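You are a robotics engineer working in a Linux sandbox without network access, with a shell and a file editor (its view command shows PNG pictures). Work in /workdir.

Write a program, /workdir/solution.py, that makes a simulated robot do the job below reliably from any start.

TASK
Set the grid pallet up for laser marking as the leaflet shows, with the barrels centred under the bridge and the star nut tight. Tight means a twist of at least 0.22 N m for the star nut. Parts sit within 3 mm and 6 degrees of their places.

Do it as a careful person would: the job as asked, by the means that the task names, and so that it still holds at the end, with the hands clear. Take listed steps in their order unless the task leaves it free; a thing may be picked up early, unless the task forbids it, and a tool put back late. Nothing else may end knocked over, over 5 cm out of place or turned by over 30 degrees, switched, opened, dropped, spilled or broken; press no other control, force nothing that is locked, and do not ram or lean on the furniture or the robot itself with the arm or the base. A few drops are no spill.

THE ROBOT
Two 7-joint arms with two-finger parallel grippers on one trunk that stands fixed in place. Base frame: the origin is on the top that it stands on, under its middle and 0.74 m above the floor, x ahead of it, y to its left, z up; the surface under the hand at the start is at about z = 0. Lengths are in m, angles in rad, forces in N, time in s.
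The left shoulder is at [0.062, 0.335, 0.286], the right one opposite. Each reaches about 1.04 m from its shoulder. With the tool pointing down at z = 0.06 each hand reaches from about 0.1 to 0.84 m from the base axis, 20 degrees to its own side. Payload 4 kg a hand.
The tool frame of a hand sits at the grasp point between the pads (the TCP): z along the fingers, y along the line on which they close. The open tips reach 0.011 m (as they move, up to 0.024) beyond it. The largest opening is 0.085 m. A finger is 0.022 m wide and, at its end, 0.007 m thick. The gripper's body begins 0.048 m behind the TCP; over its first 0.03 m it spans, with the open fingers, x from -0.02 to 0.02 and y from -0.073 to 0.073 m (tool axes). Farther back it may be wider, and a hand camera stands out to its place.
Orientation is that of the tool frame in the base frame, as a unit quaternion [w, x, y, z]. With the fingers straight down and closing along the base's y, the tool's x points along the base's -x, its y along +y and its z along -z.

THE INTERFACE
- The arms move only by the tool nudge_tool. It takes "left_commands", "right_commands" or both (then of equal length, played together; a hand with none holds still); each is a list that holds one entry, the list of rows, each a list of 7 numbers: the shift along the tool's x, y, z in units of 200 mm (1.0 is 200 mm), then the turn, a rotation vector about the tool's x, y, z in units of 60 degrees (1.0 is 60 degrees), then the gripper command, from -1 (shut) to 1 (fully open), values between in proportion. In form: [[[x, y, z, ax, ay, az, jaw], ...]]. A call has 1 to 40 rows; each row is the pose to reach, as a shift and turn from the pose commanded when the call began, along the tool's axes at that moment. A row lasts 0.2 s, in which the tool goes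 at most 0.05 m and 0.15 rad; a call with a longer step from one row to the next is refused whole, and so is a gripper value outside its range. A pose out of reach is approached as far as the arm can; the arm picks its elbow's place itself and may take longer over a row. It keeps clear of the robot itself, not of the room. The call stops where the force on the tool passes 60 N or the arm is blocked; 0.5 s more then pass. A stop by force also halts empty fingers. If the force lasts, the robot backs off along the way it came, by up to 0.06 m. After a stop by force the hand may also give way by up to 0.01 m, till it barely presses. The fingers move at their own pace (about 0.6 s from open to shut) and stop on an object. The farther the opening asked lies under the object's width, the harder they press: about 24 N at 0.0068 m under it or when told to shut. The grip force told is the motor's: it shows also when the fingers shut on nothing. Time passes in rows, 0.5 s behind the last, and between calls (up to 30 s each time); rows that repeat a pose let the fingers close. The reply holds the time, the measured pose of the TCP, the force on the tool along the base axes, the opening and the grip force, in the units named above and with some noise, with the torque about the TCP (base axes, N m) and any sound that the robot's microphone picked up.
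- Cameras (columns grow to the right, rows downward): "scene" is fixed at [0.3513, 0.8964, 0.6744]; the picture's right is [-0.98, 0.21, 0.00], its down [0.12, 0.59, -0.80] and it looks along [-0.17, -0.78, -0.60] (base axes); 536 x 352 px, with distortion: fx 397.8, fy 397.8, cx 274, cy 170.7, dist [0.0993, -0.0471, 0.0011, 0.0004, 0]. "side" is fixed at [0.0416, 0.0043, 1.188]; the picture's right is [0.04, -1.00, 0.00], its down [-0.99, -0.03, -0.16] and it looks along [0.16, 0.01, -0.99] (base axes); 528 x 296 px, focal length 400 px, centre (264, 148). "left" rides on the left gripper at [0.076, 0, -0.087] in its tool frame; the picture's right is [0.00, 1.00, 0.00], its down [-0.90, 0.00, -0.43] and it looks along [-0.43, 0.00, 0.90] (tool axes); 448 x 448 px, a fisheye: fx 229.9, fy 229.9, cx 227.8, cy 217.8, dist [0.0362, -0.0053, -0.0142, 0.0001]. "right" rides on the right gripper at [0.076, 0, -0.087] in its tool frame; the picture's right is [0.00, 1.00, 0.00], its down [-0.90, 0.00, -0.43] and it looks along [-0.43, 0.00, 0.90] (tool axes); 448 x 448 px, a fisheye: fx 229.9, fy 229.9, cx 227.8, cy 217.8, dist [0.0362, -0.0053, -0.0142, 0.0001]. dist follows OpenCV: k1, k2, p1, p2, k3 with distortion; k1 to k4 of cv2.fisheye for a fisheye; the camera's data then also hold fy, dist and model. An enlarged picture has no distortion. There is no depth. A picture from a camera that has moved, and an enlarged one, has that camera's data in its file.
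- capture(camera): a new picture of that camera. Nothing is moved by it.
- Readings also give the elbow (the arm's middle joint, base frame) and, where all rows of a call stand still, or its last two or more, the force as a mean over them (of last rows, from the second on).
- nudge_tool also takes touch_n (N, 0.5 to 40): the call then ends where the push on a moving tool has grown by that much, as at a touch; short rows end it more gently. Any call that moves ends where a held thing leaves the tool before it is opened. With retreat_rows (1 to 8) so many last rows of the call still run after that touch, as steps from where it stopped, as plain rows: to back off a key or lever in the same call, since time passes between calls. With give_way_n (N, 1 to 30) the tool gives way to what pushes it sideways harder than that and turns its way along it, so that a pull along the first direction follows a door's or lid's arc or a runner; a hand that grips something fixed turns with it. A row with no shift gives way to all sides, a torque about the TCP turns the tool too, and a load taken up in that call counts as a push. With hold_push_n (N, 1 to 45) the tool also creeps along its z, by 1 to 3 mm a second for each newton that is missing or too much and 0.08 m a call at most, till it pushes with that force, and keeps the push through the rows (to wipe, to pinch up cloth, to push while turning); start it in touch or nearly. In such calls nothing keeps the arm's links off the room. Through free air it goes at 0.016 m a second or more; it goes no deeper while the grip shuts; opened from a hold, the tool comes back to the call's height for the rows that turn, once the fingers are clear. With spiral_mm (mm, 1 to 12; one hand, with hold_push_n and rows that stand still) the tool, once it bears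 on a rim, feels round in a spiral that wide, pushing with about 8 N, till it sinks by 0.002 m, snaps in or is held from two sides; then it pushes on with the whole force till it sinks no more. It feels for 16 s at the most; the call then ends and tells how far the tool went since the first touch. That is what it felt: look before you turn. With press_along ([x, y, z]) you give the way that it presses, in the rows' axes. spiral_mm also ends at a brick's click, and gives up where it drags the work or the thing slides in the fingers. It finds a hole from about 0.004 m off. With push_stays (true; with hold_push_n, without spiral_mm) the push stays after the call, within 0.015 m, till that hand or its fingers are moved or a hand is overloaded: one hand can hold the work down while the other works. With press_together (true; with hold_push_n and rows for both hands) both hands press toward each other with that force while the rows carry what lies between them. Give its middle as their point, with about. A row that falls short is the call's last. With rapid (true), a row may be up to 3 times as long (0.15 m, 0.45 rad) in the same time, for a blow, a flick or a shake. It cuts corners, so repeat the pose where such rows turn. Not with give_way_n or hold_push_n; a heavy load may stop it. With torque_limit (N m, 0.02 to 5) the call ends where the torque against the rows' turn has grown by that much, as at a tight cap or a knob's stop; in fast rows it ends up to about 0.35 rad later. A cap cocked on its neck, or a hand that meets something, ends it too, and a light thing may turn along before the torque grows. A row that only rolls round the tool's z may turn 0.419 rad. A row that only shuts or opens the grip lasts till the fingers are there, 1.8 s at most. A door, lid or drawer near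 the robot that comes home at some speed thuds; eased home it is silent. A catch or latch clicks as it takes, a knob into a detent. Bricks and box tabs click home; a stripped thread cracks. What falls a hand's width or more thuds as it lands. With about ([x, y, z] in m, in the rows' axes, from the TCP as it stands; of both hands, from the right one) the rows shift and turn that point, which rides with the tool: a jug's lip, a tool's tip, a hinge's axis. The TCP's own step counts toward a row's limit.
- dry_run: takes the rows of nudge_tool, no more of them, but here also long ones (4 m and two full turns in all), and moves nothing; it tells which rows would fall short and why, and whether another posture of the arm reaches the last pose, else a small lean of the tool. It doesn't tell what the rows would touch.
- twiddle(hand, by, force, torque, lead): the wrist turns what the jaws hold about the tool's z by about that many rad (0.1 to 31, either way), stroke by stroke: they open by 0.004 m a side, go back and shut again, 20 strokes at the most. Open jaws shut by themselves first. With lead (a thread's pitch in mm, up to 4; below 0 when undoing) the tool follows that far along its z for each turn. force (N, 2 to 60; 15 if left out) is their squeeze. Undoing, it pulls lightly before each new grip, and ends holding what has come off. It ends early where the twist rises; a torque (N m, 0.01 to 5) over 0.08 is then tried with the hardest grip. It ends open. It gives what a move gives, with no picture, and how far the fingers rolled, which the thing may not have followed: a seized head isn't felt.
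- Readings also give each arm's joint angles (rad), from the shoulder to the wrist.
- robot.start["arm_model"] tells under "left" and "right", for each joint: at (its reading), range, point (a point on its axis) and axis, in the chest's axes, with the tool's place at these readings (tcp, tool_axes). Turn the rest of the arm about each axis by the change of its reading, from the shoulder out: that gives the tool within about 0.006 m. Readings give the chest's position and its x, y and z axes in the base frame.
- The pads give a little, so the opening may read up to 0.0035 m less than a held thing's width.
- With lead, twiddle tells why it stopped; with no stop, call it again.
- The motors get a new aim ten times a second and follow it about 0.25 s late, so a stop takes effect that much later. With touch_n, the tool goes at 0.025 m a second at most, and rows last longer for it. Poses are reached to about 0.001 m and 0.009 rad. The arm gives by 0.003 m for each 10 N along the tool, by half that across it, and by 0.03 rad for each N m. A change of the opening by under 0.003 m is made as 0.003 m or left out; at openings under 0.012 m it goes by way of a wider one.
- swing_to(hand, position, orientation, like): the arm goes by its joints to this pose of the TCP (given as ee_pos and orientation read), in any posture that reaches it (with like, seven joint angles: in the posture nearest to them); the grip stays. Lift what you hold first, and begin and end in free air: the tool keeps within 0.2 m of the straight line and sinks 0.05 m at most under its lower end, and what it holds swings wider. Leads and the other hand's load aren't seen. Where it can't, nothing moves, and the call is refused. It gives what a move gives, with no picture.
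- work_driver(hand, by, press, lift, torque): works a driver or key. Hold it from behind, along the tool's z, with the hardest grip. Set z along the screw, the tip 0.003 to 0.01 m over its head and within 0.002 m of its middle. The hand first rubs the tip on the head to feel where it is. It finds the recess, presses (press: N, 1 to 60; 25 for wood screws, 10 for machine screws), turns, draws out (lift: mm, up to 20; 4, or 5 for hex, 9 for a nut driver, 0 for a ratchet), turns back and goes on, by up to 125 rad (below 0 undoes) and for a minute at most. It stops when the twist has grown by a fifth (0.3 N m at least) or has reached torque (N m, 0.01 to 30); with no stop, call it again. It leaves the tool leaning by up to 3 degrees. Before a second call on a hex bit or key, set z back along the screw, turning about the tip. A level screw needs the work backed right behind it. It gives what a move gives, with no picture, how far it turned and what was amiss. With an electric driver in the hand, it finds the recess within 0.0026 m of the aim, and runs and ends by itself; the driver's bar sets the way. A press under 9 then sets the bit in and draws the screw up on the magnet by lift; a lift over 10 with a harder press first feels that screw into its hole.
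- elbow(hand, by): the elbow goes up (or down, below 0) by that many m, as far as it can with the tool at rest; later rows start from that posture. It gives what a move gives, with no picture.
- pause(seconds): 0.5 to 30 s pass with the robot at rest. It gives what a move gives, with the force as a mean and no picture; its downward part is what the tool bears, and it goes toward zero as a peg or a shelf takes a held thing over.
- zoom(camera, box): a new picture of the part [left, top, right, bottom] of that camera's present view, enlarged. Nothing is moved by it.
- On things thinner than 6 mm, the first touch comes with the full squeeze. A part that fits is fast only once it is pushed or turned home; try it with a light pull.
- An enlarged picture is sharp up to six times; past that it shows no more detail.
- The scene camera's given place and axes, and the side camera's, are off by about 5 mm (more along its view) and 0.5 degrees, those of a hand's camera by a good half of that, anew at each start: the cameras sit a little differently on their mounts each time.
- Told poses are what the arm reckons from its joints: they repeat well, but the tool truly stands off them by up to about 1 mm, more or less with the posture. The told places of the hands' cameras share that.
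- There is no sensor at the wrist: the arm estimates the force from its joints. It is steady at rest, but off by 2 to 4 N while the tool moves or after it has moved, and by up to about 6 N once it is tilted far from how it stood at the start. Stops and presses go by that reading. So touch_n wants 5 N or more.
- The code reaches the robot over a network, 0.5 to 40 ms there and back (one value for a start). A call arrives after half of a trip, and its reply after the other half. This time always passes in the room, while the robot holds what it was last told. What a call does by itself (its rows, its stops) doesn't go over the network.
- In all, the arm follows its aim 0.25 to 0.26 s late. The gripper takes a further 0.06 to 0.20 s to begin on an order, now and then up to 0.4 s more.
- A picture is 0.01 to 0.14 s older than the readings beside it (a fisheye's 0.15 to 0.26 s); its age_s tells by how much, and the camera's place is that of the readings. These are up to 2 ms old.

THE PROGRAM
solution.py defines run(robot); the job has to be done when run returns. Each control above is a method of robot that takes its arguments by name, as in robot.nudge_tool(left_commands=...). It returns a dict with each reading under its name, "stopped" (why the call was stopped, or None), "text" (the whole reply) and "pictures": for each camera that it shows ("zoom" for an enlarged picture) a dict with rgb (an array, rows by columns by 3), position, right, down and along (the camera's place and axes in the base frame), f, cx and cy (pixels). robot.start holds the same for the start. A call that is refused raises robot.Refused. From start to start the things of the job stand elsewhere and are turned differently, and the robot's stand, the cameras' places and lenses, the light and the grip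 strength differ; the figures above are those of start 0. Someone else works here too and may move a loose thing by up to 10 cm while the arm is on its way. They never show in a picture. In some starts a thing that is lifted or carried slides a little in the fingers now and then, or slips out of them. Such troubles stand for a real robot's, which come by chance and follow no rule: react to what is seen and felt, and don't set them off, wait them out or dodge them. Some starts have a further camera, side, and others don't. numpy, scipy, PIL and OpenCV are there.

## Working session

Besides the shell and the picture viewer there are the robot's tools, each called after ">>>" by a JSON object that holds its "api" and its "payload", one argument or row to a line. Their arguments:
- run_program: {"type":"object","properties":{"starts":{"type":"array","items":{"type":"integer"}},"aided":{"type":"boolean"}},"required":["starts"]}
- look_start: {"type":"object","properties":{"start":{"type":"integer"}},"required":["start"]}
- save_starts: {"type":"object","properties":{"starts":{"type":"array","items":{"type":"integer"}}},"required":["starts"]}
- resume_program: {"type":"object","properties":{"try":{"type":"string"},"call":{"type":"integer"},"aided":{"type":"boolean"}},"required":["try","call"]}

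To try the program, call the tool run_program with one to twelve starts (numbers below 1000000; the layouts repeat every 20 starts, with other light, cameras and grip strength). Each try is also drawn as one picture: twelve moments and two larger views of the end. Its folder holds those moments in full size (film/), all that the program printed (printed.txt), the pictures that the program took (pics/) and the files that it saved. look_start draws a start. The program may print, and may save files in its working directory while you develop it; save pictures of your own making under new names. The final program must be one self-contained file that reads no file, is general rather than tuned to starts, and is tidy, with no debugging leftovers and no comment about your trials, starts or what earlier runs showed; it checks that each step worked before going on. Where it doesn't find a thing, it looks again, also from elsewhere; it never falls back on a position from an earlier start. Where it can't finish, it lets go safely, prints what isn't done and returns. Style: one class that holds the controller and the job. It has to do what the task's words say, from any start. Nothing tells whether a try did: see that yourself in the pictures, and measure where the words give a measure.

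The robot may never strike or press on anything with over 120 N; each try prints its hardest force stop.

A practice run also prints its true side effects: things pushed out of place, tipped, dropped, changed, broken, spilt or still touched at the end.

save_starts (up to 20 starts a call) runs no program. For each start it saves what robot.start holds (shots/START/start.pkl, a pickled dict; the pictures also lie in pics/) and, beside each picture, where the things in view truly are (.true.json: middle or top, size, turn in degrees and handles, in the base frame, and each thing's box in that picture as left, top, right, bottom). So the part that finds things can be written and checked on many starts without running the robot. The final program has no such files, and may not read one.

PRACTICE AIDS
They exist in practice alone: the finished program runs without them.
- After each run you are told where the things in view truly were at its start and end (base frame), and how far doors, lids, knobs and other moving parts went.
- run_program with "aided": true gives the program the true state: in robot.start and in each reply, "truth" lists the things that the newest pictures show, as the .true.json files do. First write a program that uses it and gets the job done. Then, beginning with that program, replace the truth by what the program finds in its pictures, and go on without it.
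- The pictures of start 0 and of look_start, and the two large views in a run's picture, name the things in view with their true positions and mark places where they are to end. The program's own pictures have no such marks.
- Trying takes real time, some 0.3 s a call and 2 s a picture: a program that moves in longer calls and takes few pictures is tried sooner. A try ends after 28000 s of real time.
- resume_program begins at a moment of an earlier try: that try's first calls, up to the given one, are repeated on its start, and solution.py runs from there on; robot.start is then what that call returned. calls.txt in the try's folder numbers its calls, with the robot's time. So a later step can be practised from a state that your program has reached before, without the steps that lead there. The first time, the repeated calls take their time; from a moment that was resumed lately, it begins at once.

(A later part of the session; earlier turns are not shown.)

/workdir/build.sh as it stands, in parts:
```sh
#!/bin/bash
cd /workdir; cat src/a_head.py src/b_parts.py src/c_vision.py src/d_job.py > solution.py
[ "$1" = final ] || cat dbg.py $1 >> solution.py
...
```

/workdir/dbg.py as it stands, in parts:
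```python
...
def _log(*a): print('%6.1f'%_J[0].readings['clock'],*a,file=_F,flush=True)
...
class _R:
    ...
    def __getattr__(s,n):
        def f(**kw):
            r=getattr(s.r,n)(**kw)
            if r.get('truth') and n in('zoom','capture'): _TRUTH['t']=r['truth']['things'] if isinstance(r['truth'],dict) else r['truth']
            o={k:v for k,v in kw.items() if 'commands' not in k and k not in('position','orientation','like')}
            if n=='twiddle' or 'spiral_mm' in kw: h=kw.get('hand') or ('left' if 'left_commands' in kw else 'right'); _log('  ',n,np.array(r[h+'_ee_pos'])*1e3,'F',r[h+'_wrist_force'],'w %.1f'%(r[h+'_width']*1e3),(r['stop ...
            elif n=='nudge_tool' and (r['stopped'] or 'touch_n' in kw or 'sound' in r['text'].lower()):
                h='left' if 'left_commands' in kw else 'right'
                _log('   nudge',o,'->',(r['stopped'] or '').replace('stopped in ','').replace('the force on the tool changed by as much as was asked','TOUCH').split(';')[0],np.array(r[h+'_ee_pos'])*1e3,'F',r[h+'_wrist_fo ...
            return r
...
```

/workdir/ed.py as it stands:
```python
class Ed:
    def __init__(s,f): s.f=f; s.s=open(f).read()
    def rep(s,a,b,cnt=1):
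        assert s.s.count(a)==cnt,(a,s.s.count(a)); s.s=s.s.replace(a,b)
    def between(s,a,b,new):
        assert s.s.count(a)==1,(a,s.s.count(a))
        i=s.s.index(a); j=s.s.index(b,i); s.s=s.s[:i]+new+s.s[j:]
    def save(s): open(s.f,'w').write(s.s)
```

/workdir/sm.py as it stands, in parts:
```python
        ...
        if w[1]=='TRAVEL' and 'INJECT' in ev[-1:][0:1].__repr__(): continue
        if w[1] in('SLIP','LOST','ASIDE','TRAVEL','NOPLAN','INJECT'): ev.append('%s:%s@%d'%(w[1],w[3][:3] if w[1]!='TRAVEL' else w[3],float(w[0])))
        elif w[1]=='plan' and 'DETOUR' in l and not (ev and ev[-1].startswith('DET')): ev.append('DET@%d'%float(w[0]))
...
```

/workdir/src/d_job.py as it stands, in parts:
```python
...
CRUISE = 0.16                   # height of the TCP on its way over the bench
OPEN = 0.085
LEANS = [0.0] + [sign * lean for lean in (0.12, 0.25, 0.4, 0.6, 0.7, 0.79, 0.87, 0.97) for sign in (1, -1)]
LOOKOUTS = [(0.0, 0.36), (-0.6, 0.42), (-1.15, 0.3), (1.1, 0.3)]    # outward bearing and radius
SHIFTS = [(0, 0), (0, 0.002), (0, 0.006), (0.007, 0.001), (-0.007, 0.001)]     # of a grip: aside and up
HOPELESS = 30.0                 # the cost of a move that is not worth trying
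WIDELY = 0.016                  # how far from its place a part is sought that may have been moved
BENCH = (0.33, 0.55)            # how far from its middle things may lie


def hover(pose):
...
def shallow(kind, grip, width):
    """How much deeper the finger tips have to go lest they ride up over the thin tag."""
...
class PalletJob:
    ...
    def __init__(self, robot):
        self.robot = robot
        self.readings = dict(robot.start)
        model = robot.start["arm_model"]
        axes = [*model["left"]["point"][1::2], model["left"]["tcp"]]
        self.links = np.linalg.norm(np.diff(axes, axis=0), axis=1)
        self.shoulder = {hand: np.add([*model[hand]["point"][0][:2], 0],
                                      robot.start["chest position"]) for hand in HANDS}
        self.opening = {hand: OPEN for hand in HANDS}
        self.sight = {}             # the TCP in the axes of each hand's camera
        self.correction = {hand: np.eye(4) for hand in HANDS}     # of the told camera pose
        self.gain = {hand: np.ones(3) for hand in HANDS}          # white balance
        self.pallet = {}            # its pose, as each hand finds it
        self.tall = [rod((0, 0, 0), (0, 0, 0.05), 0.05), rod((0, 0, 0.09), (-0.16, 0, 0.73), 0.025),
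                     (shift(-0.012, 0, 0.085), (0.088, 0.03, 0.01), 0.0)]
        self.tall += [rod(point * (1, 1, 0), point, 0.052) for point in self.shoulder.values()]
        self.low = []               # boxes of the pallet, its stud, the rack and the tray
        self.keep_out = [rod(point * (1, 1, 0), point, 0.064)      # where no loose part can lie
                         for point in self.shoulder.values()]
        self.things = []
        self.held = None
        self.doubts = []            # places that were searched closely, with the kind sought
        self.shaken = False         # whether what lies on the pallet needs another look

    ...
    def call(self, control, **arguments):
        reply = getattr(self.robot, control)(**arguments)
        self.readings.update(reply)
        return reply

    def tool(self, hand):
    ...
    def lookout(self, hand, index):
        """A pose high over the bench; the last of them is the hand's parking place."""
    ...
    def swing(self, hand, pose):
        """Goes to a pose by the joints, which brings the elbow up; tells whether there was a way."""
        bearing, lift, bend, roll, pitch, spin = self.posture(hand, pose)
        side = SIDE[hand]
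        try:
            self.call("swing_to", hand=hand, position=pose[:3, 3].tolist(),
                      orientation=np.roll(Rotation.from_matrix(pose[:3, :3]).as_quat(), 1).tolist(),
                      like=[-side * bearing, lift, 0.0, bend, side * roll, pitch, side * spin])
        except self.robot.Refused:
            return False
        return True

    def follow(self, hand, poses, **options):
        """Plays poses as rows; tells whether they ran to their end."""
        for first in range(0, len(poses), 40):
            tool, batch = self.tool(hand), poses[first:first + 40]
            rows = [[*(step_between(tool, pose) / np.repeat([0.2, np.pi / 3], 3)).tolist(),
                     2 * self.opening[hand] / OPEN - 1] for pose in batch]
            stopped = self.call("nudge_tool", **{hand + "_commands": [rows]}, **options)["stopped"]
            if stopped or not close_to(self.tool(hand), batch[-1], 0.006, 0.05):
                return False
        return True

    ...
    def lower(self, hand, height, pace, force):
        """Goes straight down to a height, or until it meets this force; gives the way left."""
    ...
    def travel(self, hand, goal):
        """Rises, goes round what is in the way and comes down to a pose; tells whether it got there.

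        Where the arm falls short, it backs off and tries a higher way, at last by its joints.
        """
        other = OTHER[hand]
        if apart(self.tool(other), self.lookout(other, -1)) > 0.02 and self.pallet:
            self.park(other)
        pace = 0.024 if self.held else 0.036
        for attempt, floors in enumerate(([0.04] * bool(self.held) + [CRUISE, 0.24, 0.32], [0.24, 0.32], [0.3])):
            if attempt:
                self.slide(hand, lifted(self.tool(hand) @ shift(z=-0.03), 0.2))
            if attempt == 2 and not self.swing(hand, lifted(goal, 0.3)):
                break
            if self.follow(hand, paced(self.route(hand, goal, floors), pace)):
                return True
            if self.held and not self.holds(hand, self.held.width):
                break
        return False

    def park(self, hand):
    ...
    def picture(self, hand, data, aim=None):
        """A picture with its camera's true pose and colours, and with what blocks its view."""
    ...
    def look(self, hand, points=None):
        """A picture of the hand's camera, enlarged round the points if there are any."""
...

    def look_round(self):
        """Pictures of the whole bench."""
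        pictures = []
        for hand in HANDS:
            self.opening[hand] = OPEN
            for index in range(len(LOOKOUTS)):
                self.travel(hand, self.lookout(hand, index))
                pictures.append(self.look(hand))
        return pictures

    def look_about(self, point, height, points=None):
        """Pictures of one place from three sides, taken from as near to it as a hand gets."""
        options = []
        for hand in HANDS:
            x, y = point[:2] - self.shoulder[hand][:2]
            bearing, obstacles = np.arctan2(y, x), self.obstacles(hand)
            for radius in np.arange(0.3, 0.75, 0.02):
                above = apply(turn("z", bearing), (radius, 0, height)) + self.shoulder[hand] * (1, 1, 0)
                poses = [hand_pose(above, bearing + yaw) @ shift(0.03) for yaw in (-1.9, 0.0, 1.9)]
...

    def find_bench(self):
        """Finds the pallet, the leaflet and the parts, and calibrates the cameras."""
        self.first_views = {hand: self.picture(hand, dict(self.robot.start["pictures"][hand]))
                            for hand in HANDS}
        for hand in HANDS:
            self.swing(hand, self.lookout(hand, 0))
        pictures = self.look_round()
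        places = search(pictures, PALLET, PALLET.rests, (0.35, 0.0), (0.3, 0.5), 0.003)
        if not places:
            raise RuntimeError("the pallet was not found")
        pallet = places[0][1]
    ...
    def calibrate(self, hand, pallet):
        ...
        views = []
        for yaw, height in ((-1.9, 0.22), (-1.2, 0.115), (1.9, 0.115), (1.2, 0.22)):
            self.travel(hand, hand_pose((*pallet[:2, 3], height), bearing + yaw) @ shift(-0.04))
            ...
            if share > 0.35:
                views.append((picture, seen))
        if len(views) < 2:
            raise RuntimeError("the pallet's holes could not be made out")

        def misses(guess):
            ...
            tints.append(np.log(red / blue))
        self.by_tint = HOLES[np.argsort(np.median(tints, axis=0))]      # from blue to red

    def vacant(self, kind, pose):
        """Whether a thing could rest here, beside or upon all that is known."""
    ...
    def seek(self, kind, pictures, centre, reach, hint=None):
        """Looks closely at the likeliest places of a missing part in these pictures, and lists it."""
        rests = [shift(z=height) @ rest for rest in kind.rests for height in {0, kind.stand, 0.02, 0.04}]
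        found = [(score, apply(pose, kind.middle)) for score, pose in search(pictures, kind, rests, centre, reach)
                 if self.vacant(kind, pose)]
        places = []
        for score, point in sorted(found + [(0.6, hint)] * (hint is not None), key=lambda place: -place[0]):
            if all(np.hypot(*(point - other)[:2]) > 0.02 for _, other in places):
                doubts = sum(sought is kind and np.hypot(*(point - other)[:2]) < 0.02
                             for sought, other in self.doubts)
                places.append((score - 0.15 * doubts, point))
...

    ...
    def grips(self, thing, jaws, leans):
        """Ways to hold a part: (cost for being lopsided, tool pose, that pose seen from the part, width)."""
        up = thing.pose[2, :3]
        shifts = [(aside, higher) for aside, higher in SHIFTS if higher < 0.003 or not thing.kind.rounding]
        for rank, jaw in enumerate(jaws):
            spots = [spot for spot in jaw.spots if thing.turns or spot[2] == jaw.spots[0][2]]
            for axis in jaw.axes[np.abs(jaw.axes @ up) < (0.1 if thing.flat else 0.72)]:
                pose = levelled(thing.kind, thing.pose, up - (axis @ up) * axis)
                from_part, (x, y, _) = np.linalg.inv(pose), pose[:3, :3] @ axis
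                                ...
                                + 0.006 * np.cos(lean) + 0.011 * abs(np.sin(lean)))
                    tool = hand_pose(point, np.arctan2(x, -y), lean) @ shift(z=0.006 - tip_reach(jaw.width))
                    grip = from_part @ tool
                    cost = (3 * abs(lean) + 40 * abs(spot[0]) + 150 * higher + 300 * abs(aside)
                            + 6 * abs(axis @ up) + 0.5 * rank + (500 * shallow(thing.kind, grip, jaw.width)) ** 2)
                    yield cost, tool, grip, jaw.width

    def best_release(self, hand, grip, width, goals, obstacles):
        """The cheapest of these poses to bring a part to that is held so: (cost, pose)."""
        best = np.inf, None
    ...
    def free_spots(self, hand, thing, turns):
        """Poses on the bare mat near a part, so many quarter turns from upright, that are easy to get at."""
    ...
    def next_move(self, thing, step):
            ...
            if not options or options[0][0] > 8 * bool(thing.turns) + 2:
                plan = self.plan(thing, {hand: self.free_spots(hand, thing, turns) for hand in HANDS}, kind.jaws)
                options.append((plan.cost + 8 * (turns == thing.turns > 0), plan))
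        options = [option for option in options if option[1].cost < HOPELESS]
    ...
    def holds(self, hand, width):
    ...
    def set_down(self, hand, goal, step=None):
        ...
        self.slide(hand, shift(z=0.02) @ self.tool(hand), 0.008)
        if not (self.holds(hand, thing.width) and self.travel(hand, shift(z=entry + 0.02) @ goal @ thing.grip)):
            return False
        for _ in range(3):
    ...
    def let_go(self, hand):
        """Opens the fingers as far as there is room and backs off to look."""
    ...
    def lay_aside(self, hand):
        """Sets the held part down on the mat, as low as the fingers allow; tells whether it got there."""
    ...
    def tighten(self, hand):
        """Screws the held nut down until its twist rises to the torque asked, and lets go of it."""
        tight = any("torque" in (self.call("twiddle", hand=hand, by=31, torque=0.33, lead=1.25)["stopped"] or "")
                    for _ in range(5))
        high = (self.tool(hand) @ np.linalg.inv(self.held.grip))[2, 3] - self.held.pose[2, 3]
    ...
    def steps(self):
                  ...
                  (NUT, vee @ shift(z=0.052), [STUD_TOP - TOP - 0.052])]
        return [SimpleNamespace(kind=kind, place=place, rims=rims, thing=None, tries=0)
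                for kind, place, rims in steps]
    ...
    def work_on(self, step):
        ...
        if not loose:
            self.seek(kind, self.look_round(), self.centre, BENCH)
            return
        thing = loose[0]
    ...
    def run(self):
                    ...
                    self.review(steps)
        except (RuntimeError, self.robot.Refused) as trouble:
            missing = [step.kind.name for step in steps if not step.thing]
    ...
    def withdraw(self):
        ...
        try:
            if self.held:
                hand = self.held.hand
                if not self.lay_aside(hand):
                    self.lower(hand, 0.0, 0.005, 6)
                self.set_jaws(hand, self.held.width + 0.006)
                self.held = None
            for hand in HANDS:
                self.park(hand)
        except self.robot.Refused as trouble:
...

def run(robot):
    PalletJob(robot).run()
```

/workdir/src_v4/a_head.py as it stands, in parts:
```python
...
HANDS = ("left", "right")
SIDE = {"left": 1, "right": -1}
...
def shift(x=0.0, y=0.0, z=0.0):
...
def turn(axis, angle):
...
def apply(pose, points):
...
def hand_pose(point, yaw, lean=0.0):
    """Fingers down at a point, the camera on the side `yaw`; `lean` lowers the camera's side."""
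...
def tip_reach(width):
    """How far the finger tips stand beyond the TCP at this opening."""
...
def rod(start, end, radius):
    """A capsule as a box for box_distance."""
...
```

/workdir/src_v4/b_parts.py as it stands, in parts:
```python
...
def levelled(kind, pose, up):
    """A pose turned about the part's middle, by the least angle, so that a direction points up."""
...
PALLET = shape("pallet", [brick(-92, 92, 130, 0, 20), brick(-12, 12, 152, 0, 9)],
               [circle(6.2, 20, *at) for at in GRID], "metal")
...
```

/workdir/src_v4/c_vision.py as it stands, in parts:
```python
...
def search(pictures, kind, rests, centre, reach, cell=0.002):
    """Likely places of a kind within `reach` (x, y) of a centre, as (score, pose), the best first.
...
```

```bash
cd /workdir; python3 - <<'E'
from ed import Ed
e=Ed('src/d_job.py')
e.rep('''SHIFTS = [(0, 0), (0, 0.002), (0, 0.006), (0.007, 0.001), (-0.007, 0.001)]     # of a grip: aside and up
''','''LOOK_YAWS = (0.0, 1.2, -1.2)    # how the cameras are turned there in the first and in further rounds
GRID_VIEWS = [(-1.9, 0.22), (-1.2, 0.115), (1.9, 0.115), (1.2, 0.22),       # yaw and height
              (0.6, 0.16), (-0.6, 0.16), (-1.6, 0.16), (1.6, 0.16)]
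SHIFTS = [(0, 0), (0, 0.002), (0, 0.006), (0.007, 0.001), (-0.007, 0.001)]  # of a grip: aside and up
''')
e.rep('''LOOKOUTS = [(0.0, 0.36), (-0.6, 0.42), (-1.15, 0.3), (1.1, 0.3)]    # outward bearing and radius''',
'''LOOKOUTS = [(0.0, 0.36), (-0.6, 0.42), (-1.15, 0.3), (1.1, 0.3)]            # outward bearing and radius''')
e.rep('''LEANS = [0.0] + [sign * lean for lean in (0.12, 0.25, 0.4, 0.6, 0.7, 0.79, 0.87, 0.97) for sign in (1, -1)]''',
'''LEANS = [0.0] + [sign * lean for lean in (0.12, 0.25, 0.4, 0.6, 0.7, 0.79, 0.87, 0.97)
                 for sign in (1, -1)]''')
e.rep('''BENCH = (0.33, 0.55)            # how far from its middle things may lie
''','''BENCH = (0.33, 0.55)            # how far from its middle things may lie
TWIST = 0.33                    # N m on the star nut, half as much again as the job asks
''')
e.rep('''        self.pallet = {}            # its pose, as each hand finds it
''','''        self.first_views = {hand: self.picture(hand, dict(robot.start["pictures"][hand]))
                            for hand in HANDS}
        self.centre = None          # of the bench
        self.pallet = {}            # its pose, as each hand finds it
        self.by_tint = None         # its holes, from the bluest ring to the reddest
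''')
# tall must exist before the first views
s=e.s
a=s.index('        self.tall = [rod((0, 0, 0)'); b=s.index('        self.low = []               # boxes')
tall=s[a:b]; s=s[:a]+s[b:]
s=s.replace('        self.sight = {}             # the TCP','        # boxes of the stand and the arms\' bases, later also of the leaflet and the wall\n'+tall+'        self.sight = {}             # the TCP')
e.s=s
e.rep('''        self.first_views = {hand: self.picture(hand, dict(self.robot.start["pictures"][hand]))
                            for hand in HANDS}
''','')
e.rep('''        reply = getattr(self.robot, control)(**arguments)
        self.readings.update(reply)
        return reply
''','''        """Works a control of the arms; gives why it was stopped or refused, or else an empty text."""
        try:
            self.readings.update(getattr(self.robot, control)(**arguments))
        except self.robot.Refused:
            return "refused"
        return self.readings["stopped"] or ""
''')
e.between('''        try:
            self.call("swing_to"''','''    def follow(''','''        return not self.call(
            "swing_to", hand=hand, position=pose[:3, 3].tolist(),
            orientation=np.roll(Rotation.from_matrix(pose[:3, :3]).as_quat(), 1).tolist(),
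            like=[-side * bearing, lift, 0.0, bend, side * roll, pitch, side * spin])

''')
e.rep('''**options)["stopped"]
''','''**options)
''')
e.rep('''        for attempt, floors in enumerate(([0.04] * bool(self.held) + [CRUISE, 0.24, 0.32], [0.24, 0.32], [0.3])):
''','''        lowest = [0.04, CRUISE] if self.held else [CRUISE]
        for attempt, floors in enumerate((lowest + [0.24, 0.32], [0.24, 0.32], [0.3])):
''')
e.between('''    def look_round(self):''','''    def look_about(''','''    def look_round(self, yaw):
        """Pictures of the whole bench, with the cameras turned by a yaw but for the parking places."""
        pictures = []
        for hand in HANDS:
            self.opening[hand] = OPEN
            for index in range(len(LOOKOUTS)):
                turned = turn("z", SIDE[hand] * yaw if index < len(LOOKOUTS) - 1 else 0)
                self.travel(hand, self.lookout(hand, index) @ turned)
                pictures.append(self.look(hand))
        return pictures

''')
e.rep('''        pictures = self.look_round()
        places = search(pictures, PALLET, PALLET.rests, (0.35, 0.0), (0.3, 0.5), 0.003)
        if not places:
            raise''','''        pictures = []
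        for yaw in LOOK_YAWS:
            pictures += self.look_round(yaw)
            places = search(pictures, PALLET, PALLET.rests, (0.35, 0.0), (0.3, 0.5), 0.003)
            if places:
                break
        else:
            raise''')
e.rep("for yaw, height in ((-1.9, 0.22), (-1.2, 0.115), (1.9, 0.115), (1.2, 0.22)):","for yaw, height in GRID_VIEWS:")
e.rep('''                views.append((picture, seen))
''','''                views.append((picture, seen))
            if len(views) == 4:
                break
''')
e.rep("axis=0))]      # from blue to red","axis=0))]")
e.rep('''        found = [(score, apply(pose, kind.middle)) for score, pose in search(pictures, kind, rests, centre, reach)
                 if self.vacant(kind, pose)]
        places = []
        for score, point in sorted(found + [(0.6, hint)] * (hint is not None), key=lambda place: -place[0]):
''','''        found = [(score, apply(pose, kind.middle))
                 for score, pose in search(pictures, kind, rests, centre, reach) if self.vacant(kind, pose)]
        if hint is not None:
            found.append((0.6, hint))
        places = []
        for score, point in sorted(found, key=lambda place: -place[0]):
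''')
e.rep('''        """Ways to hold a part: (cost for being lopsided, tool pose, that pose seen from the part, width)."""
        up = thing.pose[2, :3]
        shifts = [(aside, higher) for aside, higher in SHIFTS if higher < 0.003 or not thing.kind.rounding]
        for rank, jaw in enumerate(jaws):
            spots = [spot for spot in jaw.spots if thing.turns or spot[2] == jaw.spots[0][2]]
            for axis in jaw.axes[np.abs(jaw.axes @ up) < (0.1 if thing.flat else 0.72)]:
                pose = levelled(thing.kind, thing.pose, up - (axis @ up) * axis)''','''        """Ways to hold a part: (cost for being lopsided, tool pose, that pose on the part, width)."""
        kind, up = thing.kind, thing.pose[2, :3]
        shifts = [(aside, higher) for aside, higher in SHIFTS if higher < 0.003 or not kind.rounding]
        for rank, way in enumerate(jaws):
            spots = [spot for spot in way.spots if thing.turns or spot[2] == way.spots[0][2]]
            for axis in way.axes[np.abs(way.axes @ up) < (0.1 if thing.flat else 0.72)]:
                pose = levelled(kind, thing.pose, up - (axis @ up) * axis)''')
e.between('''                    tool = hand_pose(point, np.arctan2(x, -y), lean)''','''    def best_release(''','''                    tool = hand_pose(point, np.arctan2(x, -y), lean)
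                    tool = tool @ shift(z=0.006 - tip_reach(way.width))
                    grip = from_part @ tool
                    cost = (3 * abs(lean) + 40 * abs(spot[0]) + 150 * higher + 300 * abs(aside)
                            + 6 * abs(axis @ up) + 0.5 * rank + (500 * shallow(kind, grip, way.width)) ** 2)
                    yield cost, tool, grip, way.width

''')
e.rep('''                plan = self.plan(thing, {hand: self.free_spots(hand, thing, turns) for hand in HANDS}, kind.jaws)
''','''                spots = {hand: self.free_spots(hand, thing, turns) for hand in HANDS}
                plan = self.plan(thing, spots, kind.jaws)
''')
e.rep('''        if not (self.holds(hand, thing.width) and self.travel(hand, shift(z=entry + 0.02) @ goal @ thing.grip)):
''','''        above = shift(z=entry + 0.02) @ goal @ thing.grip
        if not (self.holds(hand, thing.width) and self.travel(hand, above)):
''')
e.rep('''        tight = any("torque" in (self.call("twiddle", hand=hand, by=31, torque=0.33, lead=1.25)["stopped"] or "")
                    for _ in range(5))''','''        tight = any("torque" in self.call("twiddle", hand=hand, by=31, torque=TWIST, lead=1.25)
                    for _ in range(5))''')
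e.rep("thing=None, tries=0)","thing=None, tries=0, rounds=0)")
e.rep('''            self.seek(kind, self.look_round(), self.centre, BENCH)
''','''            self.seek(kind, self.look_round(LOOK_YAWS[step.rounds % len(LOOK_YAWS)]), self.centre, BENCH)
            step.rounds += 1
''')
e.rep("except (RuntimeError, self.robot.Refused) as trouble:","except (RuntimeError, ValueError, self.robot.Refused) as trouble:")
e.between('''        try:
            if self.held:
                hand = self.held.hand''','''

def run(robot)''','''        if self.held:
            hand = self.held.hand
            if self.holds(hand, self.held.width) and not self.lay_aside(hand):
                self.lower(hand, 0.0, 0.005, 6)
            self.let_go(hand)
        for hand in HANDS:
            self.park(hand)
''')
e.save()
E
./build.sh; awk 'length>106 {print FILENAME": "FNR": "length": "$0}' src/*.py; sed -n '/def __init__/,/def call/p' src/d_job.py
```

```text
1530 solution.py
src/b_parts.py: 87: 109:     return SimpleNamespace(kind=kind, pose=pose, turns=kind.turns[rest], flat=flat, placed=False, sure=False)
src/d_job.py: 252: 107:             while (box_distance(apply(pose, balls[:, :3]), bench).min(axis=1) - balls[:, 3]).min() < 0.018:
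src/d_job.py: 309: 107:             cx=data["cx"], cy=data["cy"], fisheye=data["dist"] if data.get("model") == "fisheye" else None,
src/d_job.py: 476: 108:                  for score, pose in search(pictures, kind, rests, centre, reach) if self.vacant(kind, pose)]
src/d_job.py: 557: 108:                             + 6 * abs(axis @ up) + 0.5 * rank + (500 * shallow(kind, grip, way.width)) ** 2)
src/d_job.py: 576: 108:         for lopsided, pose, grip, width in sorted(self.grips(thing, jaws, leans), key=lambda grip: grip[0]):
src/d_job.py: 586: 108:                 cost += lopsided + 0.5 * min(np.linalg.norm(away[:3]), 0.6) + 0.1 * np.linalg.norm(away[3:])
src/d_job.py: 596: 109:         """Poses on the bare mat near a part, so many quarter turns from upright, that are easy to get at."""
src/d_job.py: 652: 107:         self.settle(hand, shift(z=np.clip(top - plan.pick[2, 3] + 0.034, 0.012, 0.06)) @ plan.pick, 0.0006)
    def __init__(self, robot):
        self.robot = robot
        self.readings = dict(robot.start)
        model = robot.start["arm_model"]
        axes = [*model["left"]["point"][1::2], model["left"]["tcp"]]
        self.links = np.linalg.norm(np.diff(axes, axis=0), axis=1)
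        self.shoulder = {hand: np.add([*model[hand]["point"][0][:2], 0],
                                      robot.start["chest position"]) for hand in HANDS}
        self.opening = {hand: OPEN for hand in HANDS}
        # boxes of the stand and the arms' bases, later also of the leaflet and the wall
        self.tall = [rod((0, 0, 0), (0, 0, 0.05), 0.05), rod((0, 0, 0.09), (-0.16, 0, 0.73), 0.025),
                     (shift(-0.012, 0, 0.085), (0.088, 0.03, 0.01), 0.0)]
        self.tall += [rod(point * (1, 1, 0), point, 0.052) for point in self.shoulder.values()]
        self.sight = {}             # the TCP in the axes of each hand's camera
        self.correction = {hand: np.eye(4) for hand in HANDS}     # of the told camera pose
        self.gain = {hand: np.ones(3) for hand in HANDS}          # white balance
        self.first_views = {hand: self.picture(hand, dict(robot.start["pictures"][hand]))
                            for hand in HANDS}
        self.centre = None          # of the bench
        self.pallet = {}            # its pose, as each hand finds it
        self.by_tint = None         # its holes, from the bluest ring to the reddest
        self.low = []               # boxes of the pallet, its stud, the rack and the tray
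        self.keep_out = [rod(point * (1, 1, 0), point, 0.064)      # where no loose part can lie
                         for point in self.shoulder.values()]
        self.things = []
        self.held = None
        self.doubts = []            # places that were searched closely, with the kind sought
        self.shaken = False         # whether what lies on the pallet needs another look

    # ------------------------------------------------------------------------------------ arms

    def call(self, control, **arguments):
```

```bash
cd /workdir; python3 - <<'E'
from ed import Ed
e=Ed('dbg.py')
e.rep("            r=getattr(s.r,n)(**kw)\n","""            try: r=getattr(s.r,n)(**kw)
            except s.r.Refused as x: _log('REFUSED',n,str(x)[:200]); raise
            if n=='swing_to' and r['stopped']: _log('SWINGSTOP',r['stopped'][:200])
""")
e.save()
e=Ed('sm.py')
e.rep("'NOPLAN','INJECT')","'NOPLAN','INJECT','REFUSED','SWINGSTOP')")
e.save()
e=Ed('src/b_parts.py')
e.rep("turns=kind.turns[rest], flat=flat, placed=False, sure=False)","turns=kind.turns[rest], flat=flat,\n                           placed=False, sure=False)")
e.save()
e=Ed('src/d_job.py')
e.rep("Poses on the bare mat near a part, so many quarter turns from upright, that are easy to get at.","Poses on the bare mat, easy to get at, for a part that is so many turns from upright.")
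e.save()
E
./build.sh
```

```text
1533 solution.py
```

>>> {"api": "run_program", "payload": {
  "starts": [200,201,202,203,204,205,206,207,208,209]
}}

```text
start 200: the program ran to its end; ended at 763 s after 368 calls; force stops 0; side effects: none; picture: runs/026_start200/film.png
truly, at the start (base frame, m): locating pin middle [0.221, 0.047, 0.015], turned -160.0 degrees; locating pin middle [0.436, 0.275, 0.015], turned 73.0 degrees; locating pin middle [0.163, 0.281, 0.015], turned 158.0 degrees; locating pin middle [0.208, 0.235, 0.015], turned 168.0 degrees; sensor barrel middle [0.29, -0.347, 0.018], turned -90.0 degrees; sensor barrel middle [0.29, -0.399, 0.018], turned -90.0 degrees; plate nest middle [0.236, 0.137, 0.013], turned -140.0 degrees; vee block middle [0.378, 0.402, 0.014], turned -146.0 degrees; blank tag middle [0.293, -0.259, 0.016], turned -87.0 degrees; clamp bridge middle [0.457, -0.39, 0.01], turned -16.0 degrees; star nut middle [0.146, -0.192, 0.013], turned 39.0 degrees; leaflet middle [0.608, -0.025, 0.133], turned -92.0 degrees
truly, at the end (base frame, m): locating pin middle [0.31, 0.06, 0.023], turned -29.0 degrees; locating pin middle [0.39, 0.02, 0.023], turned -101.0 degrees; locating pin middle [0.39, -0.1, 0.023], turned 178.0 degrees; sensor barrel middle [0.39, -0.011, 0.052], turned -90.0 degrees; sensor barrel middle [0.39, -0.071, 0.052], turned -90.0 degrees; plate nest middle [0.31, 0.02, 0.033], turned -90.0 degrees; vee block middle [0.39, -0.041, 0.034], turned 90.0 degrees; blank tag middle [0.31, 0.02, 0.044], turned -90.0 degrees; clamp bridge middle [0.39, -0.04, 0.061], turned 90.0 degrees; star nut middle [0.39, -0.04, 0.083], turned 166.0 degrees

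start 201: the program ran to its end; ended at 692 s after 335 calls; force stops 0; side effects: none; picture: runs/026_start201/film.png
truly, at the start (base frame, m): locating pin middle [0.206, 0.264, 0.015], turned -1.0 degrees; locating pin middle [0.143, 0.051, 0.015], turned -96.0 degrees; locating pin middle [0.235, 0.11, 0.015], turned -45.0 degrees; locating pin middle [0.344, 0.23, 0.015], turned -105.0 degrees; sensor barrel middle [0.29, -0.347, 0.018], turned -90.0 degrees; sensor barrel middle [0.29, -0.399, 0.018], turned -90.0 degrees; plate nest middle [0.4, 0.477, 0.013], turned 84.0 degrees; vee block middle [0.478, 0.333, 0.014], turned 25.0 degrees; blank tag middle [0.29, -0.253, 0.016], turned -90.0 degrees; clamp bridge middle [0.21, -0.1, 0.01], turned -99.0 degrees; star nut middle [0.515, -0.38, 0.013], turned 163.0 degrees; leaflet middle [0.606, 0.023, 0.133], turned -84.0 degrees
truly, at the end (base frame, m): locating pin middle [0.31, 0.06, 0.023], turned 11.0 degrees; locating pin middle [0.39, 0.02, 0.023], turned -14.0 degrees; locating pin middle [0.39, -0.1, 0.023], turned -118.0 degrees; sensor barrel middle [0.391, -0.011, 0.052], turned -90.0 degrees; sensor barrel middle [0.39, -0.071, 0.052], turned -90.0 degrees; plate nest middle [0.311, 0.019, 0.033], turned 90.0 degrees; vee block middle [0.391, -0.041, 0.034], turned -90.0 degrees; blank tag middle [0.311, 0.02, 0.044], turned -90.0 degrees; clamp bridge middle [0.391, -0.041, 0.061], turned 90.0 degrees; star nut middle [0.39, -0.04, 0.083], turned 167.0 degrees

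start 202: the program ran to its end; ended at 803 s after 396 calls; force stops 0; side effects: none; picture: runs/026_start202/film.png
truly, at the start (base frame, m): locating pin middle [0.259, 0.315, 0.015], turned 152.0 degrees; locating pin middle [0.158, 0.28, 0.015], turned -84.0 degrees; locating pin middle [0.1, 0.041, 0.015], turned 85.0 degrees; locating pin middle [0.423, 0.021, 0.015], turned -77.0 degrees; sensor barrel middle [0.24, -0.397, 0.018], turned -90.0 degrees; sensor barrel middle [0.24, -0.449, 0.018], turned -90.0 degrees; plate nest middle [0.354, 0.176, 0.013], turned -64.0 degrees; vee block middle [0.485, 0.318, 0.014], turned -168.0 degrees; blank tag middle [0.235, -0.313, 0.016], turned -91.0 degrees; clamp bridge middle [0.354, -0.512, 0.01], turned -48.0 degrees; star nut middle [0.257, -0.567, 0.013], turned 76.0 degrees; leaflet middle [0.562, -0.078, 0.133], turned -92.0 degrees
truly, at the end (base frame, m): locating pin middle [0.34, -0.03, 0.023], turned -128.0 degrees; locating pin middle [0.26, -0.07, 0.023], turned 31.0 degrees; locating pin middle [0.34, -0.15, 0.023], turned 97.0 degrees; locating pin middle [0.26, 0.01, 0.023], turned -65.0 degrees; sensor barrel middle [0.34, -0.061, 0.052], turned -90.0 degrees; sensor barrel middle [0.339, -0.121, 0.052], turned -90.0 degrees; plate nest middle [0.26, -0.03, 0.033], turned 90.0 degrees; vee block middle [0.341, -0.091, 0.034], turned 90.0 degrees; blank tag middle [0.26, -0.031, 0.044], turned -90.0 degrees; clamp bridge middle [0.34, -0.09, 0.062], turned 90.0 degrees; star nut middle [0.34, -0.09, 0.083], turned -66.0 degrees

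start 203: the program ran to its end; ended at 734 s after 355 calls; force stops 0; side effects: none; picture: runs/026_start203/film.png
truly, at the start (base frame, m): locating pin middle [0.383, 0.249, 0.015], turned -160.0 degrees; locating pin middle [0.119, 0.452, 0.015], turned -119.0 degrees; locating pin middle [0.307, 0.509, 0.015], turned -27.0 degrees; locating pin middle [0.259, 0.319, 0.015], turned 68.0 degrees; sensor barrel middle [0.24, -0.297, 0.018], turned -90.0 degrees; sensor barrel middle [0.24, -0.349, 0.018], turned -90.0 degrees; plate nest middle [0.501, 0.417, 0.013], turned 51.0 degrees; vee block middle [0.009, 0.179, 0.014], turned 130.0 degrees; blank tag middle [0.243, -0.203, 0.016], turned -93.0 degrees; clamp bridge middle [0.463, -0.279, 0.01], turned -66.0 degrees; star nut middle [0.397, -0.184, 0.013], turned -143.0 degrees; leaflet middle [0.547, 0.018, 0.133], turned -87.0 degrees
truly, at the end (base frame, m): locating pin middle [0.34, -0.05, 0.023], turned -171.0 degrees; locating pin middle [0.26, 0.11, 0.023], turned 118.0 degrees; locating pin middle [0.26, 0.03, 0.023], turned -149.0 degrees; locating pin middle [0.34, 0.07, 0.023], turned 147.0 degrees; sensor barrel middle [0.34, 0.04, 0.052], turned -90.0 degrees; sensor barrel middle [0.34, -0.02, 0.052], turned -90.0 degrees; plate nest middle [0.26, 0.069, 0.033], turned -90.0 degrees; vee block middle [0.34, 0.01, 0.034], turned -90.0 degrees; blank tag middle [0.26, 0.069, 0.044], turned -90.0 degrees; clamp bridge middle [0.34, 0.01, 0.061], turned 90.0 degrees; star nut middle [0.34, 0.01, 0.083], turned 106.0 degrees

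start 204: the program ran to its end; ended at 701 s after 352 calls; force stops 0; side effects: none; picture: runs/026_start204/film.png
truly, at the start (base frame, m): locating pin middle [0.273, 0.055, 0.015], turned -17.0 degrees; locating pin middle [0.422, 0.149, 0.015], turned 48.0 degrees; locating pin middle [0.421, 0.111, 0.015], turned -90.0 degrees; locating pin middle [0.202, 0.06, 0.015], turned 31.0 degrees; sensor barrel middle [0.29, -0.447, 0.018], turned -90.0 degrees; sensor barrel middle [0.29, -0.499, 0.018], turned -90.0 degrees; plate nest middle [0.371, 0.287, 0.013], turned -167.0 degrees; vee block middle [0.068, 0.188, 0.014], turned 15.0 degrees; blank tag middle [0.286, -0.359, 0.016], turned -89.0 degrees; clamp bridge middle [0.488, -0.356, 0.01], turned 19.0 degrees; star nut middle [0.077, -0.133, 0.013], turned -111.0 degrees; leaflet middle [0.563, -0.011, 0.133], turned -89.0 degrees
truly, at the end (base frame, m): locating pin middle [0.39, -0.2, 0.023], turned 14.0 degrees; locating pin middle [0.39, -0.08, 0.023], turned 169.0 degrees; locating pin middle [0.31, -0.12, 0.023], turned 132.0 degrees; sensor barrel middle [0.39, -0.11, 0.052], turned -90.0 degrees; sensor barrel middle [0.39, -0.17, 0.052], turned -90.0 degrees; plate nest middle [0.31, -0.08, 0.033], turned 90.0 degrees; vee block middle [0.391, -0.14, 0.034], turned 90.0 degrees; blank tag middle [0.31, -0.08, 0.044], turned -90.0 degrees; clamp bridge middle [0.389, -0.139, 0.062], turned 90.0 degrees; star nut middle [0.39, -0.14, 0.083], turned 55.0 degrees

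start 205: the program ran to its end; ended at 3231 s after 1398 calls; force stops 0; side effects: none; picture: runs/026_start205/film.png
truly, at the start (base frame, m): locating pin middle [0.159, 0.211, 0.015], turned 159.0 degrees; locating pin middle [0.423, 0.171, 0.015], turned -138.0 degrees; locating pin middle [0.207, 0.379, 0.015], turned -129.0 degrees; locating pin middle [0.161, 0.122, 0.015], turned -19.0 degrees; sensor barrel middle [0.29, -0.347, 0.018], turned -90.0 degrees; sensor barrel middle [0.29, -0.399, 0.018], turned -90.0 degrees; plate nest middle [0.331, 0.253, 0.013], turned -106.0 degrees; vee block middle [0.47, 0.288, 0.014], turned -56.0 degrees; blank tag middle [0.289, -0.261, 0.016], turned -88.0 degrees; clamp bridge middle [0.192, -0.469, 0.01], turned -40.0 degrees; star nut middle [0.418, -0.25, 0.013], turned 52.0 degrees; leaflet middle [0.62, -0.057, 0.133], turned -91.0 degrees
truly, at the end (base frame, m): locating pin middle [0.207, 0.379, 0.015], turned -129.0 degrees; locating pin middle [0.39, -0.1, 0.023], turned 82.0 degrees; sensor barrel middle [0.29, -0.347, 0.018], turned -90.0 degrees; sensor barrel middle [0.29, -0.399, 0.018], turned -90.0 degrees; plate nest middle [0.331, 0.253, 0.013], turned -106.0 degrees; vee block middle [0.47, 0.288, 0.014], turned -56.0 degrees; blank tag middle [0.289, -0.261, 0.016], turned -88.0 degrees; clamp bridge middle [0.192, -0.469, 0.01], turned -40.0 degrees; star nut middle [0.418, -0.25, 0.013], turned 52.0 degrees
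Not done: the locating pin could not be put in its place. Still to be set up: locating pin, vee block, plate nest, blank tag, sensor barrel, sensor barrel, clamp bridge, star nut.

start 206: the program ran to its end; ended at 723 s after 349 calls; force stops 0; side effects: none; picture: runs/026_start206/film.png
truly, at the start (base frame, m): locating pin middle [0.091, 0.254, 0.015], turned 105.0 degrees; locating pin middle [0.186, 0.164, 0.015], turned -37.0 degrees; locating pin middle [0.343, 0.235, 0.015], turned 97.0 degrees; locating pin middle [0.263, 0.138, 0.015], turned -44.0 degrees; sensor barrel middle [0.29, -0.297, 0.018], turned -90.0 degrees; sensor barrel middle [0.29, -0.349, 0.018], turned -90.0 degrees; plate nest middle [0.2, 0.501, 0.013], turned -142.0 degrees; vee block middle [0.445, 0.262, 0.014], turned -120.0 degrees; blank tag middle [0.29, -0.203, 0.016], turned -90.0 degrees; clamp bridge middle [0.457, -0.204, 0.01], turned 76.0 degrees; star nut middle [0.389, -0.38, 0.013], turned -62.0 degrees; leaflet middle [0.614, 0.02, 0.133], turned -90.0 degrees
truly, at the end (base frame, m): locating pin middle [0.31, 0.11, 0.023], turned -109.0 degrees; locating pin middle [0.39, 0.07, 0.023], turned 64.0 degrees; locating pin middle [0.39, -0.05, 0.023], turned 108.0 degrees; sensor barrel middle [0.39, 0.04, 0.052], turned -90.0 degrees; sensor barrel middle [0.39, -0.02, 0.052], turned -90.0 degrees; plate nest middle [0.311, 0.07, 0.033], turned 90.0 degrees; vee block middle [0.39, 0.01, 0.034], turned 90.0 degrees; blank tag middle [0.311, 0.07, 0.044], turned -90.0 degrees; clamp bridge middle [0.39, 0.01, 0.061], turned 90.0 degrees; star nut middle [0.39, 0.01, 0.083], turned -13.0 degrees

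start 207: the program ran to its end; ended at 2654 s after 1166 calls; force stops 0; side effects: none; picture: runs/026_start207/film.png
truly, at the start (base frame, m): locating pin middle [0.309, 0.173, 0.015], turned 19.0 degrees; locating pin middle [0.137, 0.354, 0.015], turned 156.0 degrees; locating pin middle [0.334, 0.264, 0.015], turned 72.0 degrees; locating pin middle [0.259, 0.153, 0.015], turned -112.0 degrees; sensor barrel middle [0.29, -0.347, 0.018], turned -90.0 degrees; sensor barrel middle [0.29, -0.399, 0.018], turned -90.0 degrees; plate nest middle [0.39, 0.321, 0.013], turned 88.0 degrees; vee block middle [0.555, 0.308, 0.014], turned -80.0 degrees; blank tag middle [0.29, -0.253, 0.016], turned -90.0 degrees; clamp bridge middle [0.455, -0.431, 0.01], turned -13.0 degrees; star nut middle [0.179, -0.264, 0.013], turned 17.0 degrees; leaflet middle [0.583, -0.064, 0.133], turned -102.0 degrees
truly, at the end (base frame, m): locating pin middle [0.39, 0.02, 0.023], turned 121.0 degrees; locating pin middle [0.137, 0.354, 0.015], turned 156.0 degrees; locating pin middle [0.31, -0.02, 0.023], turned 105.0 degrees; locating pin middle [0.39, -0.1, 0.023], turned -168.0 degrees; sensor barrel middle [0.29, -0.347, 0.018], turned -90.0 degrees; sensor barrel middle [0.29, -0.399, 0.018], turned -90.0 degrees; plate nest middle [0.39, 0.321, 0.013], turned 88.0 degrees; vee block middle [0.555, 0.308, 0.014], turned -80.0 degrees; blank tag middle [0.29, -0.253, 0.016], turned -90.0 degrees; clamp bridge middle [0.455, -0.431, 0.01], turned -13.0 degrees; star nut middle [0.179, -0.264, 0.013], turned 17.0 degrees
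Not done: the locating pin could not be put in its place. Still to be set up: locating pin, vee block, plate nest, blank tag, sensor barrel, sensor barrel, clamp bridge, star nut.

start 208: the program ran to its end; ended at 755 s after 376 calls; force stops 0; side effects: none; picture: runs/026_start208/film.png
truly, at the start (base frame, m): locating pin middle [0.404, 0.279, 0.015], turned 91.0 degrees; locating pin middle [0.2, 0.188, 0.015], turned -125.0 degrees; locating pin middle [0.377, 0.33, 0.015], turned 127.0 degrees; locating pin middle [0.233, 0.055, 0.015], turned 163.0 degrees; sensor barrel middle [0.29, -0.247, 0.018], turned -90.0 degrees; sensor barrel middle [0.29, -0.299, 0.018], turned -90.0 degrees; plate nest middle [0.457, 0.421, 0.013], turned 122.0 degrees; vee block middle [0.596, 0.422, 0.014], turned 70.0 degrees; blank tag middle [0.29, -0.153, 0.016], turned -90.0 degrees; clamp bridge middle [0.232, -0.03, 0.01], turned 130.0 degrees; star nut middle [0.107, -0.218, 0.013], turned 82.0 degrees; leaflet middle [0.597, 0.021, 0.133], turned -92.0 degrees
truly, at the end (base frame, m): locating pin middle [0.31, 0.08, 0.023], turned 102.0 degrees; locating pin middle [0.31, 0.16, 0.023], turned 4.0 degrees; locating pin middle [0.39, 0.0, 0.023], turned 26.0 degrees; locating pin middle [0.39, 0.12, 0.023], turned -96.0 degrees; sensor barrel middle [0.39, 0.09, 0.052], turned -90.0 degrees; sensor barrel middle [0.39, 0.03, 0.052], turned -90.0 degrees; plate nest middle [0.311, 0.12, 0.033], turned 90.0 degrees; vee block middle [0.39, 0.06, 0.034], turned -90.0 degrees; blank tag middle [0.311, 0.12, 0.044], turned -90.0 degrees; clamp bridge middle [0.389, 0.06, 0.061], turned 90.0 degrees; star nut middle [0.39, 0.06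, 0.083], turned -71.0 degrees

start 209: the program ran to its end; ended at 793 s after 362 calls; force stops 0; side effects: none; picture: runs/026_start209/film.png
truly, at the start (base frame, m): locating pin middle [0.14, 0.352, 0.015], turned -58.0 degrees; locating pin middle [0.224, 0.116, 0.015], turned 49.0 degrees; locating pin middle [0.219, 0.231, 0.015], turned -36.0 degrees; locating pin middle [0.101, 0.197, 0.015], turned -116.0 degrees; sensor barrel middle [0.29, -0.347, 0.018], turned -90.0 degrees; sensor barrel middle [0.29, -0.399, 0.018], turned -90.0 degrees; plate nest middle [0.354, 0.217, 0.013], turned -71.0 degrees; vee block middle [0.391, 0.396, 0.014], turned -145.0 degrees; blank tag middle [0.29, -0.253, 0.016], turned -90.0 degrees; clamp bridge middle [0.349, -0.149, 0.011], turned -2.0 degrees; star nut middle [0.151, -0.138, 0.013], turned -136.0 degrees; leaflet middle [0.569, 0.066, 0.133], turned -92.0 degrees
truly, at the end (base frame, m): locating pin middle [0.31, 0.06, 0.023], turned 56.0 degrees; locating pin middle [0.39, -0.1, 0.023], turned -105.0 degrees; sensor barrel middle [0.39, -0.011, 0.052], turned 90.0 degrees; sensor barrel middle [0.39, -0.071, 0.052], turned 90.0 degrees; plate nest middle [0.309, 0.019, 0.033], turned 90.0 degrees; vee block middle [0.39, -0.041, 0.034], turned 90.0 degrees; blank tag middle [0.309, 0.019, 0.044], turned -90.0 degrees; clamp bridge middle [0.39, -0.04, 0.061], turned -90.0 degrees; star nut middle [0.39, -0.04, 0.083], turned 109.0 degrees
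```

```bash
cd /workdir; python3 sm.py 026 | cut -c1-700
```

```text
026_start200 put 11 elb 0 t 755.8  
026_start201 put 11 elb 0 t 684.6  
026_start202 put 11 elb 0.33 t 796.1 STOP@187 TRAVEL:False@190 SLIP:pin@190 LOST:pin@191 loc.69 
026_start203 put 11 elb 0.24 t 726.3  
026_start204 put 11 elb 0.23 t 693.1 SPIRAL@131 
026_start205 put 3 elb 0.35 t 3218.8 LOST:pin@181 loc.26 loc.43 loc.13 loc.00 loc.27 DET@328 LOST:pin@344 loc.23 loc.45 loc.00 loc.18 loc.00 DET@496 LOST:pin@507 loc.23 loc.44 loc.24 loc.18 loc.00 DET@651 LOST:pin@668 loc.24 loc.10 loc.00 loc.01 loc.00 loc.29 loc.30 loc.33 loc.25 loc.00 loc.17 loc.30 loc.38 loc.00 loc.32 loc.19 loc.33 loc.16 loc.23 loc.21 loc.13 loc.00 loc.30 loc.23 loc.00 loc.14 loc.32 loc.18 loc.19 loc.31 loc.00 loc.21 loc.21 loc.34 loc.00 loc.32 loc.25 REFUSED:it@1941 TRAVEL:False@1941 REFUSED:it@1945 TRAVEL:False@1945 REFUSED:it@1950 TRAVEL:False@1950 loc.00 loc.14 loc.00 loc.21 loc.00 loc.23 loc.30 loc.00 loc.27 loc.11 loc.09 loc.00 loc.36 loc.28 loc.30 loc.30 loc.00 lo
026_start206 put 11 elb 0 t 715.2 SPIRAL@169 SPIRAL@243 
026_start207 put 3 elb 0.45 t 2654.1 LOST:pin@212 loc.20 loc.11 loc.00 loc.02 loc.16 loc.30 loc.18 loc.34 loc.23 loc.02 loc.27 loc.34 loc.29 loc.16 loc.23 loc.28 loc.09 loc.30 loc.00 loc.27 loc.29 loc.30 loc.24 loc.32 loc.33 loc.21 loc.38 loc.14 loc.18 loc.05 loc.28 loc.00 loc.15 loc.31 loc.17 loc.28 loc.12 loc.00 loc.17 loc.29 loc.30 loc.18 loc.00 loc.28 loc.00 loc.32 loc.00 REFUSED:it@1816 TRAVEL:False@1816 loc.13 loc.30 loc.16 loc.23 loc.00 loc.07 loc.00 loc.00 loc.00 loc.27 loc.15 loc.00 loc.22 loc.28 loc.16 loc.19 loc.30 loc.21 loc.00 loc.28 loc.31 loc.30 loc.40 loc.33 loc.19 loc.21 loc.12 Not done: the locating pin could not be put in its place. Still to be set up: locating pin, vee bl
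026_start208 put 11 elb 0 t 748.9  
026_start209 put 11 elb 0.3 t 785.7 SPIRAL@236 SPIRAL@375 
```

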